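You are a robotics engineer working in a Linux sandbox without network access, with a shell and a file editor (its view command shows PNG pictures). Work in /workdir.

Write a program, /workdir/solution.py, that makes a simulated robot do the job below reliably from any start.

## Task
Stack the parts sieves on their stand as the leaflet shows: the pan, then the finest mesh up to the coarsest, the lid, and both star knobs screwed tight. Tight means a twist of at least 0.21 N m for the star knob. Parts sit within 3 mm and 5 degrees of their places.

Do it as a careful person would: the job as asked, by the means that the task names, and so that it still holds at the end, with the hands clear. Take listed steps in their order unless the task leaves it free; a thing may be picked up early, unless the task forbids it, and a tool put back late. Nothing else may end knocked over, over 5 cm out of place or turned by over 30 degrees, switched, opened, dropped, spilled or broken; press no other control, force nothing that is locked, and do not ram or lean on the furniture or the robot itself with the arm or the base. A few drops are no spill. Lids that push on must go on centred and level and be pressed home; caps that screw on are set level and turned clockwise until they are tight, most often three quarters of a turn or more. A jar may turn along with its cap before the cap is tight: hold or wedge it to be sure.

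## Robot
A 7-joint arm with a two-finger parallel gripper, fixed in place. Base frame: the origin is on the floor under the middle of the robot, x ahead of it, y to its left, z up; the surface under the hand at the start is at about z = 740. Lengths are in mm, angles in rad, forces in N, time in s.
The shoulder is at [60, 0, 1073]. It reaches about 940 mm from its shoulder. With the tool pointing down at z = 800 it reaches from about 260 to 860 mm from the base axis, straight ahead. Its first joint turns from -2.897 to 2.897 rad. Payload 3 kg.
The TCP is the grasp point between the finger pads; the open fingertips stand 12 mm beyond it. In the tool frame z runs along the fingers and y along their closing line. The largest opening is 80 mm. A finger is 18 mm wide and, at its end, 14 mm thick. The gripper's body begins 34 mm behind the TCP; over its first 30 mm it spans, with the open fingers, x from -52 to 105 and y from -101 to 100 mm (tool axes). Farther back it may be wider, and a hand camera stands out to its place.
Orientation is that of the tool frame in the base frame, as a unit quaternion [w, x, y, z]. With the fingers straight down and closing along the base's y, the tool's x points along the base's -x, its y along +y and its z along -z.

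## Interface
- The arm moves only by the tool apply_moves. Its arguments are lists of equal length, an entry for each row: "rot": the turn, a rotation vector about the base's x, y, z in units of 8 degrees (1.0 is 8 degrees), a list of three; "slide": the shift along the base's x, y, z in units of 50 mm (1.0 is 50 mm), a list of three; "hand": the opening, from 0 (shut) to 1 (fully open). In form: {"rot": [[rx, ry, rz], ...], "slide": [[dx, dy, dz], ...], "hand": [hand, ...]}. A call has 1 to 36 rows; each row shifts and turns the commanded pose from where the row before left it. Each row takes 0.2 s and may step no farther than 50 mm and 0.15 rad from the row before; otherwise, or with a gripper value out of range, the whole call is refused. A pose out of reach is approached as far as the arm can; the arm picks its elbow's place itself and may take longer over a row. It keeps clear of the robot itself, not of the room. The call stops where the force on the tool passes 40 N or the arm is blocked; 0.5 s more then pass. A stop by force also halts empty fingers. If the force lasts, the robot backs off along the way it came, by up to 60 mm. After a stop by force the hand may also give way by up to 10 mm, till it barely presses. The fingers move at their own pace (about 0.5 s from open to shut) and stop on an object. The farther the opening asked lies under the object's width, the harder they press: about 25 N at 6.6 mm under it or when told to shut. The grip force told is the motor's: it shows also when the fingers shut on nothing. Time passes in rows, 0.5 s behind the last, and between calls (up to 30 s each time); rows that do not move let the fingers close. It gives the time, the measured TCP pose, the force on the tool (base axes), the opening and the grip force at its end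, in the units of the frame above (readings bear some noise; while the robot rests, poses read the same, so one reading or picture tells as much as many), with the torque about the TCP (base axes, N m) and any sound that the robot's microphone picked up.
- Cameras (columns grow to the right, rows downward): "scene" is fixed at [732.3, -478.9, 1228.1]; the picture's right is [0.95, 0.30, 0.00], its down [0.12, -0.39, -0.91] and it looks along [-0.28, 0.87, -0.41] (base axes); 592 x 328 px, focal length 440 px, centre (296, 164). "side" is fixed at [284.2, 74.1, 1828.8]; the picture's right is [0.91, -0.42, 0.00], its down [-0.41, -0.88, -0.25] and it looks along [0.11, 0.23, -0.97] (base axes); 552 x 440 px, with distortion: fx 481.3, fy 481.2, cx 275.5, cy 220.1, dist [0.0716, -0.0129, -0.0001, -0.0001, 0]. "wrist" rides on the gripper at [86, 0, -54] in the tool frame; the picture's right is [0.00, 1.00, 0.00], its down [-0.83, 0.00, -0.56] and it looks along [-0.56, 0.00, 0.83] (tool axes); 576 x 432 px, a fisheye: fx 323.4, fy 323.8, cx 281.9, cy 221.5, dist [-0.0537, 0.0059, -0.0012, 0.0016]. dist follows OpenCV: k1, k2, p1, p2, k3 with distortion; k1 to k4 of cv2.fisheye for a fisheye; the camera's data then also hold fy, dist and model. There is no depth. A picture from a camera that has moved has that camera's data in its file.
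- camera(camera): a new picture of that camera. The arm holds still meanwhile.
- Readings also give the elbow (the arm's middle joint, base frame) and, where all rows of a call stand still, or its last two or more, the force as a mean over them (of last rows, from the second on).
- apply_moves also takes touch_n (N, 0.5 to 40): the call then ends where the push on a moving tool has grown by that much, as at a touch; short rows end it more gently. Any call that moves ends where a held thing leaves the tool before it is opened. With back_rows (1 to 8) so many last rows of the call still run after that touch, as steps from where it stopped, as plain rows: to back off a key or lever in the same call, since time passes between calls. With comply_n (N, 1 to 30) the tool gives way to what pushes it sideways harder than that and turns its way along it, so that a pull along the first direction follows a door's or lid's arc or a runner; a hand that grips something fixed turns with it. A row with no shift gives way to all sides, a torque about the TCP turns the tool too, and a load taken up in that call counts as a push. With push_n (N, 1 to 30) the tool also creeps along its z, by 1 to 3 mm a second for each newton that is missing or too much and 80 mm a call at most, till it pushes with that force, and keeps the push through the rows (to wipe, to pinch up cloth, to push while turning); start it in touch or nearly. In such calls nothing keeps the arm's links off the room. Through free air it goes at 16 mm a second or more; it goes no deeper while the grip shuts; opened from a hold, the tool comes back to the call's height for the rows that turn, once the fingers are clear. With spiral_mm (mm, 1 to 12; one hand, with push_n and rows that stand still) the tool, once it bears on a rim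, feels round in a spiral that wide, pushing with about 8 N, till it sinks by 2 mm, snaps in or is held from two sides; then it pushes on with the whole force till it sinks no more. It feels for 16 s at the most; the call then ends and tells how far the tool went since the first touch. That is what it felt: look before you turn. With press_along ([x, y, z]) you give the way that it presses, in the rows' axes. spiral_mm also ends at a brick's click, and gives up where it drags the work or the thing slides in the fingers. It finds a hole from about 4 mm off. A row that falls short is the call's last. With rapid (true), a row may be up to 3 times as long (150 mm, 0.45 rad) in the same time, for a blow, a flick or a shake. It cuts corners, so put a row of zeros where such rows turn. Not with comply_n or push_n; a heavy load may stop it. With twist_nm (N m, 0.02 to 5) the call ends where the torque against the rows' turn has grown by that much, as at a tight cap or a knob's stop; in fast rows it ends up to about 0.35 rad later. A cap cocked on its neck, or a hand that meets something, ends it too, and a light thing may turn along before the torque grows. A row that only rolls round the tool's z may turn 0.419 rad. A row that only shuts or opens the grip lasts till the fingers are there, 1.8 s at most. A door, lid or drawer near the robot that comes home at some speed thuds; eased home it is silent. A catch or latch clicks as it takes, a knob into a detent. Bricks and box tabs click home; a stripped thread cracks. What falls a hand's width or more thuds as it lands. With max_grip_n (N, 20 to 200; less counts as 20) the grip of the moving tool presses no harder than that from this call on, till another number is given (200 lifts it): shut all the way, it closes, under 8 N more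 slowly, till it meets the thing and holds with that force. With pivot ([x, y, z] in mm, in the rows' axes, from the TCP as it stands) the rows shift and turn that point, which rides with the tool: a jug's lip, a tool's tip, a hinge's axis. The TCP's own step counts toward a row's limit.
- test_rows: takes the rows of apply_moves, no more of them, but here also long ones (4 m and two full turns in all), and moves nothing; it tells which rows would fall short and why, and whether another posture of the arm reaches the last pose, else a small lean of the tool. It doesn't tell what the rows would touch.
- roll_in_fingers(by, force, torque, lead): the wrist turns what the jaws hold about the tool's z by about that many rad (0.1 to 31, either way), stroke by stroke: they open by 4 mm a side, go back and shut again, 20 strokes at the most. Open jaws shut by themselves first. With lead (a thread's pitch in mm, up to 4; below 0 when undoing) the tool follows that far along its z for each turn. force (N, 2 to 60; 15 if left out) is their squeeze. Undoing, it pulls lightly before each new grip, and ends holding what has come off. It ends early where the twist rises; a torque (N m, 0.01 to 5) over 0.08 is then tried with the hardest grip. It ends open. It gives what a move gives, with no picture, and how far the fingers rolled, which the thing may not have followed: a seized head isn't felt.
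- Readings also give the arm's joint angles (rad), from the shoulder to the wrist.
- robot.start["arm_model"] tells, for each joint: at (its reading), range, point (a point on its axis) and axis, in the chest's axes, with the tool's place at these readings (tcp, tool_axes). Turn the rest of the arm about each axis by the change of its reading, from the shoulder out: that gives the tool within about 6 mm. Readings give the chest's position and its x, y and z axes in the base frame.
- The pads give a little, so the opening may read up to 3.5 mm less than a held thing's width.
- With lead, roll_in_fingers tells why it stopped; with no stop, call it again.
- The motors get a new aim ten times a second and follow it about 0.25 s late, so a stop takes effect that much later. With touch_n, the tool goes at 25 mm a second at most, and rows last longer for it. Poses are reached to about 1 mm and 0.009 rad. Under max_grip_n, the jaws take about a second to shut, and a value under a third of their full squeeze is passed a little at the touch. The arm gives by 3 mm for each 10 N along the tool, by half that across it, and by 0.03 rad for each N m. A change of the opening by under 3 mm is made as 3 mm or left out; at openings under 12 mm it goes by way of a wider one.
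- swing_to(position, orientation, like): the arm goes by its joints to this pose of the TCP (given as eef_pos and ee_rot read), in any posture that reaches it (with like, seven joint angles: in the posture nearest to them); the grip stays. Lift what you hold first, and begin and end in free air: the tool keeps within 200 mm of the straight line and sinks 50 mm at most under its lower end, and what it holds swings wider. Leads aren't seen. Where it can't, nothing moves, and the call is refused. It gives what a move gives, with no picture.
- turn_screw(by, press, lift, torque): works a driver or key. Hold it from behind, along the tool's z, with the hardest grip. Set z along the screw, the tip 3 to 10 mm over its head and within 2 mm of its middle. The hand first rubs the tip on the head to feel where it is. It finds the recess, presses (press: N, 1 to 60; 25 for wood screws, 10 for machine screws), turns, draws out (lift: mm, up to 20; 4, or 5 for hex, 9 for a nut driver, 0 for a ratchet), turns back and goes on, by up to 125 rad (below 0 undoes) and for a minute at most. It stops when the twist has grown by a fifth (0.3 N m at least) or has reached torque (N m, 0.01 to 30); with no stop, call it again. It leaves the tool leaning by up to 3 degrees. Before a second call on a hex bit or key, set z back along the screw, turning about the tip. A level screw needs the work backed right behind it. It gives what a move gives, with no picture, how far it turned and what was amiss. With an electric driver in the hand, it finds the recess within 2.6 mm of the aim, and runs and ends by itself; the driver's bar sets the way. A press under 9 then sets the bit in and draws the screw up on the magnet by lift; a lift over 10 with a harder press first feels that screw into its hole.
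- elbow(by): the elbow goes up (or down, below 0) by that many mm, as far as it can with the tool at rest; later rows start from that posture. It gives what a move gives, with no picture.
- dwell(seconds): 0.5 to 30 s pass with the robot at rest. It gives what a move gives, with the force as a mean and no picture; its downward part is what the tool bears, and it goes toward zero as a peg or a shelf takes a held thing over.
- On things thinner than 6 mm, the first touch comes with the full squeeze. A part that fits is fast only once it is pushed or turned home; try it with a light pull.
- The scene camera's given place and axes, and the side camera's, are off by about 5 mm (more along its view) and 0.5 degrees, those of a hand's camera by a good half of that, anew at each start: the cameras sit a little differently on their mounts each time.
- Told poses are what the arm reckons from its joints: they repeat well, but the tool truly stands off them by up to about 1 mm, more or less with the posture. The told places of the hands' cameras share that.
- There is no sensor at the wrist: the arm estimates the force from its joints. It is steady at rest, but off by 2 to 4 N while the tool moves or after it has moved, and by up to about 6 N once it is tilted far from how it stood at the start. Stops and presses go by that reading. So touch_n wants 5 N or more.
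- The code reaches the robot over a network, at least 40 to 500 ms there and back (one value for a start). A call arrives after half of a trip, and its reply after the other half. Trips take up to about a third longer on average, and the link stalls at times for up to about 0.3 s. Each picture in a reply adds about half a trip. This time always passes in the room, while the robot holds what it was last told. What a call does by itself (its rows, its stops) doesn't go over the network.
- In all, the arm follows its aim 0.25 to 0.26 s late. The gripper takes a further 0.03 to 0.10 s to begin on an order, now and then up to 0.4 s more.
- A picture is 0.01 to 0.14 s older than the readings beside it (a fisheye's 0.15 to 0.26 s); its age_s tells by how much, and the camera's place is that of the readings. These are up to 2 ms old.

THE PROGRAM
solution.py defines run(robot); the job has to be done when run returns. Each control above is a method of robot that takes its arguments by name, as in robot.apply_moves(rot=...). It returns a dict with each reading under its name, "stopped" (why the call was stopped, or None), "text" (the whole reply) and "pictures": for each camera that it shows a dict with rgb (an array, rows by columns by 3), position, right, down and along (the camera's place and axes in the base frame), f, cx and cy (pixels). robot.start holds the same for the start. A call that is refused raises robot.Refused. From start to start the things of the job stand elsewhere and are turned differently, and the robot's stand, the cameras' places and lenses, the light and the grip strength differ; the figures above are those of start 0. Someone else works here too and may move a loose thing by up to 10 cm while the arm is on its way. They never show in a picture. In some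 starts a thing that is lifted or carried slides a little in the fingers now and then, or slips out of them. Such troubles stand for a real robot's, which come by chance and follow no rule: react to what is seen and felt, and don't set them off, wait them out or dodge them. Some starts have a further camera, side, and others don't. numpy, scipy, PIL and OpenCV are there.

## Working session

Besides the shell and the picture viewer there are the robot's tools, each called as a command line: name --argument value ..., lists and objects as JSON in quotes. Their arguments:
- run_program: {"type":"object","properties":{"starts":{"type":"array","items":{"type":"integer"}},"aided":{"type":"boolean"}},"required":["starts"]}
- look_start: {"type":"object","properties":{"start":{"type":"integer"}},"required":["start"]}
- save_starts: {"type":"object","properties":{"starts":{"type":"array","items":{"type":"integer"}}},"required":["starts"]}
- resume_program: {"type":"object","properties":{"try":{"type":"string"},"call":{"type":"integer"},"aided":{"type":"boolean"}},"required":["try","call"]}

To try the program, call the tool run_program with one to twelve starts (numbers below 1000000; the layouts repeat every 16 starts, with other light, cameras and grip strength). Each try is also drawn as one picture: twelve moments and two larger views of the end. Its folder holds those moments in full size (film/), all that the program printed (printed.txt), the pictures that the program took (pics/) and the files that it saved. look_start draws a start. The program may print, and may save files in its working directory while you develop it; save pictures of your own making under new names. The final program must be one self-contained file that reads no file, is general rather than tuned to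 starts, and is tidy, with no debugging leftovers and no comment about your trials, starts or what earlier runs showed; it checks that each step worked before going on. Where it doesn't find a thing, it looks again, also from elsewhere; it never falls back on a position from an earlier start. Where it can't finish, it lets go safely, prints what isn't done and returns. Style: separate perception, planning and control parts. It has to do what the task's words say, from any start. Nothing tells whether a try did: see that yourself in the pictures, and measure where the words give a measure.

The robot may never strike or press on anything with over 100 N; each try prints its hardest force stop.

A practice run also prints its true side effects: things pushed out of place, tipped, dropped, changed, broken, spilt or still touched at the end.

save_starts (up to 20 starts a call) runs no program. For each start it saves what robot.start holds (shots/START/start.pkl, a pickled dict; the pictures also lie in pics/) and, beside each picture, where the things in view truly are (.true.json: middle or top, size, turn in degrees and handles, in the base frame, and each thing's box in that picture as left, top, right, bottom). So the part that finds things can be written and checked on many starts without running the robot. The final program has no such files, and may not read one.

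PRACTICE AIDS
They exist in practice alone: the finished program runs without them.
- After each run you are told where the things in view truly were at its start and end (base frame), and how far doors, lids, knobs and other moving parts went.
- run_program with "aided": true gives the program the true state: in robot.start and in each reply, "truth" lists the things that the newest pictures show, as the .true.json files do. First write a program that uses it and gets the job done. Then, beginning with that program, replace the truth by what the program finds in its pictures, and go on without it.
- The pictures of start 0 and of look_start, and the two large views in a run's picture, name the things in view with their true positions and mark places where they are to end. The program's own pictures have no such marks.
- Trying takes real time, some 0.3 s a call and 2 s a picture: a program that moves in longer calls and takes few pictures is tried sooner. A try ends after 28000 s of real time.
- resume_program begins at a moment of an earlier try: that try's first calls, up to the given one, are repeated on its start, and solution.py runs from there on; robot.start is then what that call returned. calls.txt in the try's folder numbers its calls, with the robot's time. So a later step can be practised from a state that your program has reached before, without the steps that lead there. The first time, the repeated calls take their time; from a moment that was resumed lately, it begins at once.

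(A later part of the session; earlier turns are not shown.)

```bash
cd /workdir; cat src/e_job.py
```

```text
# ======================================================================================================
# The job
# ======================================================================================================

MOST_SETBACKS, MOST_IN_VAIN = 40, 4
TIGHT, TWIST_MARGIN, TWIST_LIMIT = 0.21, 0.05, 0.4  # N m: what the job asks for, room for error, and a stroke's stop
CLUTCH_GRIP = 27.0  # N: the fingers then slide round a knob at about twice the twist asked for
PRISED = 1.8  # mm by which the fingers open, in all, as they slide over two of a knob's corners


class Job:
    def __init__(self, robot):
        self.arm, self.world = Arm(robot), World()
        self.at_work = None  # the part that the present step is about
        self.held, self.grip = None, None  # the part in the fingers, and its pose in the tool frame
        self.twists = {}  # what each knob has taken once it was tight
        self.in_vain = 0  # setbacks since a part was last in the fingers
        self.confirmed = False

    # ---- moving

    def room(self):
        obstacles = self.world.obstacles(self.held)
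        if self.held:
            return Room(obstacles, self.arm.gap, Body(KINDS[self.held].shape, self.grip))
        if self.at_work and self.at_work not in self.world.poses:
            obstacles.append(Body(HEAP, self.world.poses['stand']))
        return Room(obstacles, self.arm.opening)

    def travel(self, goals, approach=lambda goal: goal):
        """Goes to the approach of the first goal that has a clear way, and gives that goal, if there is one."""
        room = self.room()
        for goal in itertools.islice(goals, 20):
            near = approach(goal)
            stops = stops_round_stand(self.world, near, self.grip) if self.held else ()
            route = next(routes(self.arm.aim, near, room, stops), None) if room.round_all(near) > 3 else None
            if route and self.arm.can_move(*route, goal):
                self.arm.move(*route)
                return goal
        return None

    def back_off(self):
        """Lets go and draws the hand out along the fingers."""
        self.held = None
        self.arm.set_fingers(min(max(self.arm.opening, self.arm.gap + 16), WIDEST))
        self.arm.move(drawn_back(self.arm.aim), pace=SLOW)

    # ---- looking

    def overview(self, angle):
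        target = SHOULDER * (1, 1, 0) + 620 * level(angle) + TABLE * UP
        self.travel([viewpoint(self.arm.mount, target, 480, angle, radians(15))])
        return self.arm.look()

    def overviews(self, middle):
        turns = radians([-28, 0, 28]) * (1 if bearing(self.arm.aim[:3, 3]) < middle else -1)
        return [self.overview(middle + turn) for turn in turns]

    def calibrate(self, stand, views):
        """Fits the stand and the camera's seat on the hand together. Tells whether they agree."""
        for view in views:
            view.pose = view.hand.pose @ self.arm.mount
        found = fit([Body(STAND, stand)], views, RESTING, (), WIDE + FINE, MOUNT)
        note('calibrate', found)
        if found.support > SURE:
            self.arm.mount = inv(views[0].hand.pose) @ views[0].pose
            self.world.move_stand(found.pose)
        return found.support > SURE

    def survey(self):
        """Finds the stand, calibrates the camera on it and notes where the other things are."""
        arm, world = self.arm, self.world
        for angle in bearing(arm.pose[:3, 3]) + radians([0, -25, 25, -50, 50]):
            views = [self.overview(angle)]
            found = search_table(KINDS['stand'], views, [], search_top(views))
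            if found.support > LIKELY:
                middle = bearing(found.pose[:3, 3])
                views = self.overviews(middle)
                if self.calibrate(found.pose, views):
                    break
        else:
            raise Setback('the stand was not found')
        world.table = search_top(views)
        leaflet = search_leaflet(world.poses['stand'], views, world.bodies())
        if leaflet.support > LIKELY:
            world.poses['leaflet'] = leaflet.pose
        close = []
        for turn in radians([-80, 0, 90, 170]):
            self.travel([tool_at(world.poses['stand'][:3, 3] + 260 * UP - 40 * level(middle), middle + turn)])
            close.append(arm.look())
        self.calibrate(world.poses['stand'], views + close)
        world.first_places = [world.poses[name][:3, 3] for name in PARTS if world.see_part(name, views, LIKELY)]

    def close_views(self, spot, distance):
        """Looks at a place from two sides, as far as the hand can get there."""
        return [self.arm.look() for turns in radians([(-30, -70, 0), (70, 110, 150)])
                if self.travel(lookouts(self.world, self.arm.mount, spot, turns, distance)) is not None]

    def search(self, name):
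        """Looks for a lost part all over the table, and checks on the other things meanwhile."""
        world, tried = self.world, []
        middle = bearing(world.poses['stand'][:3, 3])
        views = self.overviews(middle)
        world.see_stand(views)
        for other in world.loose():
            if other != name:
                world.see_part(other, views, LIKELY)
        for places in ([], [(0, 110, 0), (-150, 110, 0), (150, 110, 0)], [(-450, 0, 0), (450, 0, 0), (0, -130, 0)]):
            for spot in places:
                views += self.close_views(place(world.poses['stand'], spot), 330)
            spots = world.spots_for(name, views)
            note('spots', [('%.2f' % spot.score, spot.place.round()) for spot in spots[:6]])
            fresh = (spot.place for spot in spots if all(norm(spot.place - old) > 40 for old in tried))
            for spot in itertools.islice(fresh, 3):
                tried.append(spot)
                if world.see_tumbled(name, spot, self.close_views(spot, 140 + extent(KINDS[name].shape)) or views):
                    return
        raise Setback(f'the {name} was not found')

    def see_held(self):
        """Measures how the part sits in the fingers. Gives the view."""
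        view = self.arm.look()
        part = Body(KINDS[self.held].shape, view.hand.pose @ self.grip)
        found = track([part], [view], IN_HAND, self.world.bodies(self.held))
        note('held', self.held, found._replace(pose=inv(part.pose) @ found.pose))
        if found.support < LIKELY or not self.has_hold_of(self.held):
            raise Setback(f'the {self.held} is not in the fingers as it should be')
        self.world.poses[self.held], self.grip = found.pose, inv(view.hand.pose) @ found.pose
        return view

    def has_hold_of(self, name):
        return -3 < self.arm.gap - KINDS[name].width < 6

    # ---- handling

    def take(self, name, grasp, force=FULL_GRIP):
        """Moves the open fingers round a part and shuts them."""
        if self.arm.move(grasp, pace=CREEP, touch_n=8):
            raise Setback(f'the fingers met something on their way to the {name}')
        self.arm.set_fingers(0, force)
        if not self.has_hold_of(name):
            raise Setback(f'the fingers missed the {name}')

    def pick(self, name):
        arm, world = self.arm, self.world
        arm.opening = opening_for(name)
        for _ in range(4):
            before = world.poses[name]
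            planned = self.travel(grasps(world, name), drawn_back)
            if planned is None:
                raise Setback(f'there is no room to take the {name}')
            if not world.see_part(name, [arm.look()]):
                raise Setback(f'the {name} is not where it was')
            grasp = world.poses[name] @ inv(before) @ planned
            if norm((grasp - planned)[:3, 3]) < 5 and norm(turn_between(grasp, planned)) < 0.15:
                break
        else:
            raise Setback(f'the {name} cannot be made out well enough')
        arm.move(drawn_back(grasp), drawn_back(grasp, 35), pace=SLOW)
        self.take(name, grasp)
        self.held, self.grip, self.in_vain = name, inv(grasp) @ world.poses[name], 0
        arm.shift(lift_for(world, name) * UP, pace=SLOW)
        self.see_held()

    def set_down(self):
        """Puts the held part on a vacant place or, if there is no way to one, on whatever is under it."""
        arm, room = self.arm, self.room()
        self.travel(resting_poses(self.world, arm.aim, self.grip, room), lambda tool: nudged(tool, 15 * UP))
        arm.shift((TABLE - 3 - place(arm.pose, room.load)[:, 2].min()) * UP, pace=FEEL, touch_n=6)
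        self.world.poses[self.held] = arm.pose @ self.grip
        self.back_off()

    def carry(self):
        """Brings the held part over its place."""
        room, height = self.room(), 45 if self.held == 'lid' else 20
        goals = (tool for tool in seating_poses(self.world, self.held, self.grip) if room.round_hand(tool) > 1)
        if self.travel(goals, lambda tool: nudged(tool, height * UP)) is None:
            raise Setback(f'the {self.held} has to be taken another way')

    def line_up(self):
        """Looks at the held part and the stand, and brings the part right over its place. Gives the pose that seats it."""
        arm = self.arm
        for _ in range(3):
            if not self.world.see_stand([self.see_held()]):
                break
            tool = lined_up(self.world, self.held, arm.pose, self.grip)
            if norm((tool - arm.pose)[:2, 3]) < 12:
                arm.adjust(nudged(tool, (arm.pose[2, 3] - tool[2, 3]) * UP))
                return tool
            self.carry()
        raise Setback('the stand is not where it was')

    def lower(self):
        """Lowers the held part on to its place. Tells whether it touched."""
        tool = self.line_up()
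        touched = self.arm.shift((tool[2, 3] - 5 - self.arm.pose[2, 3]) * UP, pace=FEEL, touch_n=6)
        note('depth', self.arm.pose[:3, 3] - tool[:3, 3])
        return touched

    def seat(self):
        """Puts the held ring or lid into its place."""
        arm, height = self.arm, self.arm.aim[2, 3]
        for _ in range(4):
            self.lower()
            self.see_held()
            if in_place(self.world, self.held):
                return
            arm.shift((height - arm.aim[2, 3]) * UP, pace=SLOW)
        raise Setback(f'the {self.held} does not go in')

    def catch_thread(self):
        """Turns the held knob on the tip of its rod. Tells whether it then withstands a pull."""
        arm, poses = self.arm, self.world.poses
        name, self.held = self.held, None  # should this go wrong, the knob must be let go rather than lifted
        seat, before = seat_of(self.world, name), stroke_left(arm.aim)
        arm.turn(min(before, np.pi), TURN, (arm.aim @ self.grip)[:3, 3], push_n=5, twist_nm=TWIST_LIMIT)
        arm.aim = arm.pose
        height = min(seat[2, 3], poses[name][2, 3]) - THREAD_PITCH * (before - stroke_left(arm.pose)) / (2 * np.pi)
        poses[name] = upright((*seat[:2, 3], height), heading((arm.pose @ self.grip)[:3, 0]))
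        caught = arm.shift(6 * UP, pace=FEEL, touch_n=6)
        self.held = name
        return caught

    def set_on_rod(self):
        """Puts the held knob on its rod and starts its thread."""
        above = self.arm.aim
        for _ in range(4):
            if self.lower() and self.catch_thread():
                return
            self.arm.move(nudged(self.arm.aim, (above[2, 3] - self.arm.aim[2, 3]) * UP), above)
        raise Setback(f'the thread of the {self.held} does not catch')

    def resume_on_rod(self, name):
        """Starts the thread of a knob that was found on its rod."""
        self.world.poses[name][:2, 3] = seat_of(self.world, name)[:2, 3]
        self.go_to_knob(name)
        self.take(name, screwing_pose(self.world.poses[name]))
        self.held, self.grip = name, inv(self.arm.aim) @ self.world.poses[name]
        if not self.catch_thread():
            self.arm.shift(15 * UP, pace=SLOW)
            self.set_on_rod()

    def release(self):
        """Lets go of the held part, and makes sure that it stays in its place."""
        world, name = self.world, self.held
        self.back_off()
        view = self.arm.look()
        world.see_stand([view])
        reckoned = world.poses[name]
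        if not (world.see_part(name, [view], freedom=FREE) and in_place(world, name)):
            raise Setback(f'the {name} does not sit in its place')
        if name in KNOBS:
            world.poses[name] = reckoned

    def install(self, name):
        self.at_work = name
        if name not in self.world.poses:
            self.search(name)
        if not in_place(self.world, name):
            self.pick(name)
            self.carry()
            self.set_on_rod() if name in KNOBS else self.seat()
            self.release()
        elif name in KNOBS:
            self.resume_on_rod(name)
            self.release()
        self.world.stacked.append(name)

    # ---- screwing

    def go_to_knob(self, name):
        self.at_work, self.arm.opening = name, opening_for(name)
        if self.travel([screwing_pose(self.world.poses[name])], drawn_back) is None:
            raise Setback(f'there is no way to the {name}')
        if not self.world.see_stand([self.arm.look()]):
            raise Setback('the stand is not where it was')
        self.arm.move(drawn_back(screwing_pose(self.world.poses[name]), 20), pace=SLOW)

    def turn_knob(self, name, angle, pace, **feel):
        """Turns a knob in the fingers, after taking it anew if the wrist needs that. Tells whether it resisted."""
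        arm, world = self.arm, self.world
        if not self.has_hold_of(name) or stroke_left(arm.aim) < min(angle, 1):
            tool = screwing_pose(world.poses[name])
            arm.set_fingers(opening_for(name))
            arm.turn(stroke_left(arm.aim) - stroke_left(tool), SPIN)
            self.take(name, tool, CLUTCH_GRIP)
        before = stroke_left(arm.pose)
        resisted = arm.turn(min(angle, stroke_left(arm.aim)), pace, **feel)
        turned = before - stroke_left(arm.pose)
        sunk = THREAD_PITCH * min(turned, thread_left(world.poses[name])) / (2 * np.pi)
        world.poses[name] = nudged(world.poses[name], -sunk * UP, -turned * UP)
        return resisted

    def feel_tight(self, name, most_steps):
        """Turns a knob on in small steps, and tells whether it stands fast under more than the twist asked for.

        The arm's readings are rough, so the fingers also have to be felt sliding round the knob.
        """
        twists, gaps = [], []
        for _ in range(most_steps):
            self.turn_knob(name, 0.13, TURN)
            note('twist', name, round(self.arm.twist, 2))
            twists.append(self.arm.twist)
            gaps.append(self.arm.gap)
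            if np.maximum(np.diff(gaps), 0).sum() > PRISED and sorted(twists)[-2] > TIGHT + TWIST_MARGIN:
                self.twists[name] = sorted(twists)[-2]
                return True
        return False

    def run_down(self, name):
        """Screws a knob down in long strokes until it is almost on the lid."""
        if thread_left(self.world.poses[name]) > 0.5:
            self.go_to_knob(name)
            while (angle := thread_left(self.world.poses[name])) > 0.1:
                if self.turn_knob(name, angle, SPIN, twist_nm=TWIST_LIMIT) and self.feel_tight(name, 15):
                    break
            note('screwed', name, TABLE + ROD_HEIGHT - self.world.poses[name][2, 3])
            self.back_off()

    def screw_home(self):
        """Runs both knobs down, then tightens them by turns until each has been tight twice running."""
        for name in KNOBS[::-1]:
            self.run_down(name)
        results = []
        for name in itertools.cycle(KNOBS):
            self.twists.pop(name, None)
            self.go_to_knob(name)
            results.append(self.feel_tight(name, 60))
            self.back_off()
            if results[-4:] == [True] * 4:
                return
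            if results.count(False) > 4:
                raise Setback(f'the {name} does not get tight')

    # ---- the whole

    def check_stack(self):
        """Looks at the finished stack from two sides. Tells whether the lid and the knobs sit as they should."""
        world, self.at_work = self.world, None
        views = self.close_views(world.poses['lid'][:3, 3] + 45 * UP, 240)
        return bool(views) and world.see_stand(views) and all(
            world.see_part(name, views, freedom=FREE) and in_place(world, name) for name in ('lid', *KNOBS))

    def recover(self):
        """Frees the hand after a setback, and forgets what was known of the part in question."""
        try:
            if self.held:
                self.arm.set_fingers(0)
            if self.held and self.has_hold_of(self.held):
                self.set_down()
            else:
                self.back_off()
        except Setback as setback:
            print(f'While letting go: {setback}.')
            self.held = None
        self.world.forget(self.at_work)
        self.twists.pop(self.at_work, None)

    def work(self):
        for _ in range(MOST_SETBACKS):
            try:
                if not self.world.first_places:
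                    self.survey()
                for name in self.world.loose():
                    self.install(name)
                self.screw_home()
                self.confirmed = self.check_stack()
                return
            except Setback as setback:
                print(f'Setback: {setback}.')
                self.recover()
            self.in_vain += 1
            if self.in_vain > MOST_IN_VAIN:
                return

    def report(self):
        missing = [f'the {name} is not in its place' for name in self.world.loose()]
        missing += [f'the {name} is not tight' for name in KNOBS if name in self.world.stacked and name not in self.twists]
        if missing or not self.confirmed:
            print('Not done: ' + '; '.join(missing or ['the finished stack does not look as it should']) + '.')
        else:
            print('Done. The knobs took ' + ' and '.join(f'{twist:.2f}' for twist in self.twists.values()) + ' N m.')


def run(robot):
    job = Job(robot)
    job.work()
    job.report()
```

```bash
cd /workdir; for s in 1 2 4 8 9 10 11 12 15 3; do echo "=== $s"; grep -E "Setback|While|DROP|Not done|Done|STATE" runs/029_start$s/trace.txt | cut -c1-200 | head -60; done
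```

```text
=== 1
  67 DROP at row 16 of 21
  67 Setback: DROPPED.
  69 STATE at call 38
 184 DROP at row 8 of 20
 184 Setback: DROPPED.
 186 STATE at call 90
 300 DROP at row 17 of 22
 300 Setback: DROPPED.
 302 STATE at call 136
 393 DROP at row 5 of 12
 393 Setback: DROPPED.
 396 STATE at call 182
 491 DROP at row 4 of 13
 491 Setback: DROPPED.
 493 STATE at call 228
 635 DROP at row 16 of 21
 635 Setback: DROPPED.
 638 STATE at call 274
 676 Setback: there is no room to take the first knob.
 681 STATE at call 291
 723 Setback: there is no room to take the first knob.
 726 STATE at call 308
 769 Setback: there is no room to take the first knob.
 774 STATE at call 325
 820 Setback: there is no room to take the first knob.
 825 STATE at call 342
 825 Not done: the first knob is not in its place; the second knob is not in its place.
=== 2
  62 DROP at row 1 of 13
  62 Setback: DROPPED.
  64 STATE at call 38
 172 DROP at row 1 of 20
 172 Setback: DROPPED.
 174 STATE at call 84
 290 DROP at row 7 of 25
 290 Setback: DROPPED.
 293 STATE at call 130
 398 DROP at row 7 of 14
 398 Setback: DROPPED.
 401 STATE at call 179
 520 DROP at row 0 of 13
 520 Setback: DROPPED.
 522 STATE at call 231
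 676 DROP at row 8 of 14
 676 Setback: DROPPED.
 678 STATE at call 277
 724 Setback: there is no room to take the first knob.
 728 STATE at call 294
 771 Setback: there is no room to take the first knob.
 777 STATE at call 311
 823 Setback: there is no room to take the first knob.
 829 STATE at call 328
 860 Setback: there is no room to take the first knob.
 865 STATE at call 345
 865 Not done: the first knob is not in its place; the second knob is not in its place.
=== 4
  84 Setback: stopped in row 1: the force on the tool passed its limit at 40 N (the readings are from after the stop); the commanded pose is now the measured one.
  89 STATE at call 38
 364 DROP at row 10 of 19
 364 Setback: DROPPED.
 366 STATE at call 142
 454 DROP at row 15 of 22
 454 Setback: DROPPED.
 457 STATE at call 188
 547 Setback: the medium sieve was not found.
 549 STATE at call 238
 636 Setback: the medium sieve was not found.
 638 STATE at call 288
 714 Setback: the medium sieve was not found.
 717 STATE at call 335
 781 Setback: the medium sieve was not found.
 784 STATE at call 382
 784 Not done: the medium sieve is not in its place; the coarse sieve is not in its place; the lid is not in its place; the first knob is not in its place; the second knob is not in its place.
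=== 8
  79 DROP at row 22 of 25
  79 Setback: DROPPED.
  91 STATE at call 42
 210 DROP at row 11 of 19
 210 Setback: DROPPED.
 212 STATE at call 94
 347 DROP at row 17 of 22
 347 Setback: DROPPED.
 349 STATE at call 152
 431 DROP at row 9 of 16
 431 Setback: DROPPED.
 433 STATE at call 198
 525 DROP at row 19 of 22
 525 Setback: DROPPED.
 527 STATE at call 244
 577 Setback: there is no room to take the lid.
 586 STATE at call 261
 667 Setback: there is no room to take the lid.
 679 STATE at call 278
 744 Setback: there is no room to take the lid.
 755 STATE at call 295
 794 Setback: there is no room to take the lid.
 802 STATE at call 312
 802 Not done: the lid is not in its place; the first knob is not in its place; the second knob is not in its place.
=== 9
  74 DROP at row 1 of 11
  74 Setback: DROPPED.
  77 STATE at call 38
 165 DROP at row 1 of 19
 165 Setback: DROPPED.
 167 STATE at call 84
 256 DROP at row 7 of 22
 256 Setback: DROPPED.
 259 STATE at call 130
 349 DROP at row 6 of 10
 349 Setback: DROPPED.
 351 STATE at call 176
 384 Setback: the coarse sieve is not where it was.
 386 STATE at call 196
 431 Setback: the coarse sieve is not where it was.
 432 STATE at call 216
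 479 Setback: the coarse sieve is not where it was.
 481 STATE at call 236
 519 Setback: the coarse sieve is not where it was.
 521 STATE at call 256
 521 Not done: the coarse sieve is not in its place; the lid is not in its place; the first knob is not in its place; the second knob is not in its place.
=== 10
  66 DROP at row 16 of 17
  66 Setback: DROPPED.
  73 While letting go: stopped in row 16: the force on the tool passed its limit at 40 N (the readings are from after the stop); the commanded pose is now the measured one.
  73 STATE at call 38
 180 Setback: stopped in row 24: the held thing left the tool; the commanded pose is now the measured one.
 182 STATE at call 66
 279 DROP at row 10 of 19
 279 Setback: DROPPED.
 281 STATE at call 118
 373 DROP at row 18 of 25
 373 Setback: DROPPED.
 375 STATE at call 164
 444 Setback: the fingers met something on their way to the medium sieve.
 446 STATE at call 196
 531 Setback: the fingers met something on their way to the medium sieve.
 533 STATE at call 228
 617 Setback: the fingers met something on their way to the medium sieve.
 619 STATE at call 263
 692 Setback: the medium sieve is not where it was.
 694 STATE at call 293
 694 Not done: the medium sieve is not in its place; the coarse sieve is not in its place; the lid is not in its place; the first knob is not in its place; the second knob is not in its place.
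=== 11
  70 DROP at row 9 of 11
  70 Setback: DROPPED.
  73 While letting go: stopped in row 3: the held thing left the tool; the commanded pose is now the measured one.
  73 STATE at call 41
 196 DROP at row 16 of 19
 196 Setback: DROPPED.
 204 STATE at call 96
 251 Setback: stopped in row 5: the held thing left the tool; the commanded pose is now the measured one.
 253 STATE at call 121
 340 DROP at row 15 of 22
 340 Setback: DROPPED.
 342 STATE at call 167
 438 DROP at row 12 of 13
 438 Setback: DROPPED.
 448 STATE at call 216
 545 Setback: stopped in row 4: the held thing left the tool; the commanded pose is now the measured one.
 547 STATE at call 258
 617 DROP at row 0 of 13
 617 Setback: DROPPED.
 619 STATE at call 287
 711 Setback: stopped in row 5: the held thing left the tool; the commanded pose is now the measured one.
 713 STATE at call 315
 830 DROP at row 11 of 16
 830 Setback: DROPPED.
 832 STATE at call 361
 905 DROP at row 13 of 24
 905 Setback: DROPPED.
 907 STATE at call 408
 939 Setback: there is no room to take the second knob.
 943 STATE at call 425
 975 Setback: the second knob is not in the fingers as it should be.
 983 STATE at call 454
1014 Setback: the second knob is not in the fingers as it should be.
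1020 STATE at call 483
1051 Setback: the second knob is not in the fingers as it should be.
1057 STATE at call 512
1085 Setback: the second knob is not in the fingers as it should be.
1091 STATE at call 541
1122 Setback: stopped in row 3: the held thing left the tool; the commanded pose is now the measured one.
1124 STATE at call 566
1156 Setback: the second knob is not in the fingers as it should be.
1163 STATE at call 595
1205 Setback: the second knob is not in the fingers as it should be.
1215 STATE at call 624
1257 Setback: the second knob is not in the fingers as it should be.
1264 STATE at call 653
1305 Setback: the second knob is not in the fingers as it should be.
1312 STATE at call 682
1351 Setback: the second knob is not in the fingers as it should be.
1359 STATE at call 711
1397 Setback: the second knob is not in the fingers as it should be.
1409 STATE at call 740
1444 Setback: the second knob is not in the fingers as it should be.
1451 STATE at call 769
1492 Setback: the second knob is not in the fingers as it should be.
1502 STATE at call 798
1540 Setback: the second knob is not in the fingers as it should be.
1548 STATE at call 827
1592 Setback: the second knob is not in the fingers as it should be.
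1601 STATE at call 856
=== 12
  64 DROP at row 0 of 13
  64 Setback: DROPPED.
  66 STATE at call 38
 179 DROP at row 6 of 18
 179 Setback: DROPPED.
 182 STATE at call 90
 299 DROP at row 0 of 25
 299 Setback: DROPPED.
 301 STATE at call 136
 394 DROP at row 2 of 10
 394 Setback: DROPPED.
 397 STATE at call 182
 483 DROP at row 2 of 13
 483 Setback: DROPPED.
 486 STATE at call 228
 616 DROP at row 3 of 22
 616 Setback: DROPPED.
 619 STATE at call 274
 729 DROP at row 2 of 25
 729 Setback: DROPPED.
 731 STATE at call 321
 781 Setback: stopped in row 10: the arm was blocked (forearm on something outside); the commanded pose is now the measured one.
 786 STATE at call 343
 841 Setback: stopped in row 9: the arm was blocked (forearm on something outside); the commanded pose is now the measured one.
 847 STATE at call 365
 888 Setback: stopped in row 10: the arm was blocked (forearm on something outside); the commanded pose is now the measured one.
 892 STATE at call 387
 926 Setback: stopped in row 10: the arm was blocked (forearm on something outside); the commanded pose is now the measured one.
 930 STATE at call 409
 930 Not done: the second knob is not in its place; the first knob is not tight.
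=== 15
  73 DROP at row 12 of 15
  73 Setback: DROPPED.
  81 While letting go: stopped in row 16: the force on the tool passed its limit at 40 N (the readings are from after the stop); the commanded pose is now the measured one.
  81 STATE at call 38
 345 DROP at row 8 of 20
 345 Setback: DROPPED.
 347 STATE at call 117
 449 DROP at row 17 of 22
 449 Setback: DROPPED.
 452 STATE at call 163
 539 Setback: the medium sieve was not found.
 542 STATE at call 210
 617 Setback: the medium sieve was not found.
 619 STATE at call 257
 700 Setback: the medium sieve was not found.
 703 STATE at call 304
 780 Setback: the medium sieve was not found.
 783 STATE at call 351
 783 Not done: the medium sieve is not in its place; the coarse sieve is not in its place; the lid is not in its place; the first knob is not in its place; the second knob is not in its place.
=== 3
  61 DROP at row 0 of 15
  61 Setback: DROPPED.
  63 STATE at call 38
 163 DROP at row 7 of 20
 163 Setback: DROPPED.
 165 STATE at call 84
 266 DROP at row 0 of 22
 266 Setback: DROPPED.
 268 STATE at call 130
 357 DROP at row 2 of 11
 357 Setback: DROPPED.
 360 STATE at call 176
 443 DROP at row 1 of 11
 443 Setback: DROPPED.
 455 STATE at call 225
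 558 DROP at row 3 of 26
 558 Setback: DROPPED.
 560 STATE at call 271
 650 Setback: the first knob is not in the fingers as it should be.
 658 STATE at call 312
 699 Setback: the first knob has to be taken another way.
 708 STATE at call 341
 765 Setback: the first knob has to be taken another way.
 775 STATE at call 370
 827 Setback: the first knob is not in the fingers as it should be.
 836 STATE at call 399
 872 Setback: the first knob is not in the fingers as it should be.
 879 STATE at call 428
 912 Setback: the first knob is not in the fingers as it should be.
 918 STATE at call 457
 952 Setback: the first knob has to be taken another way.
 961 STATE at call 486
 993 Setback: the first knob has to be taken another way.
1000 STATE at call 515
1076 DROP at row 2 of 22
1076 Setback: DROPPED.
1077 STATE at call 562
1143 Done. The knobs took 0.00 and 0.00 N m.
```

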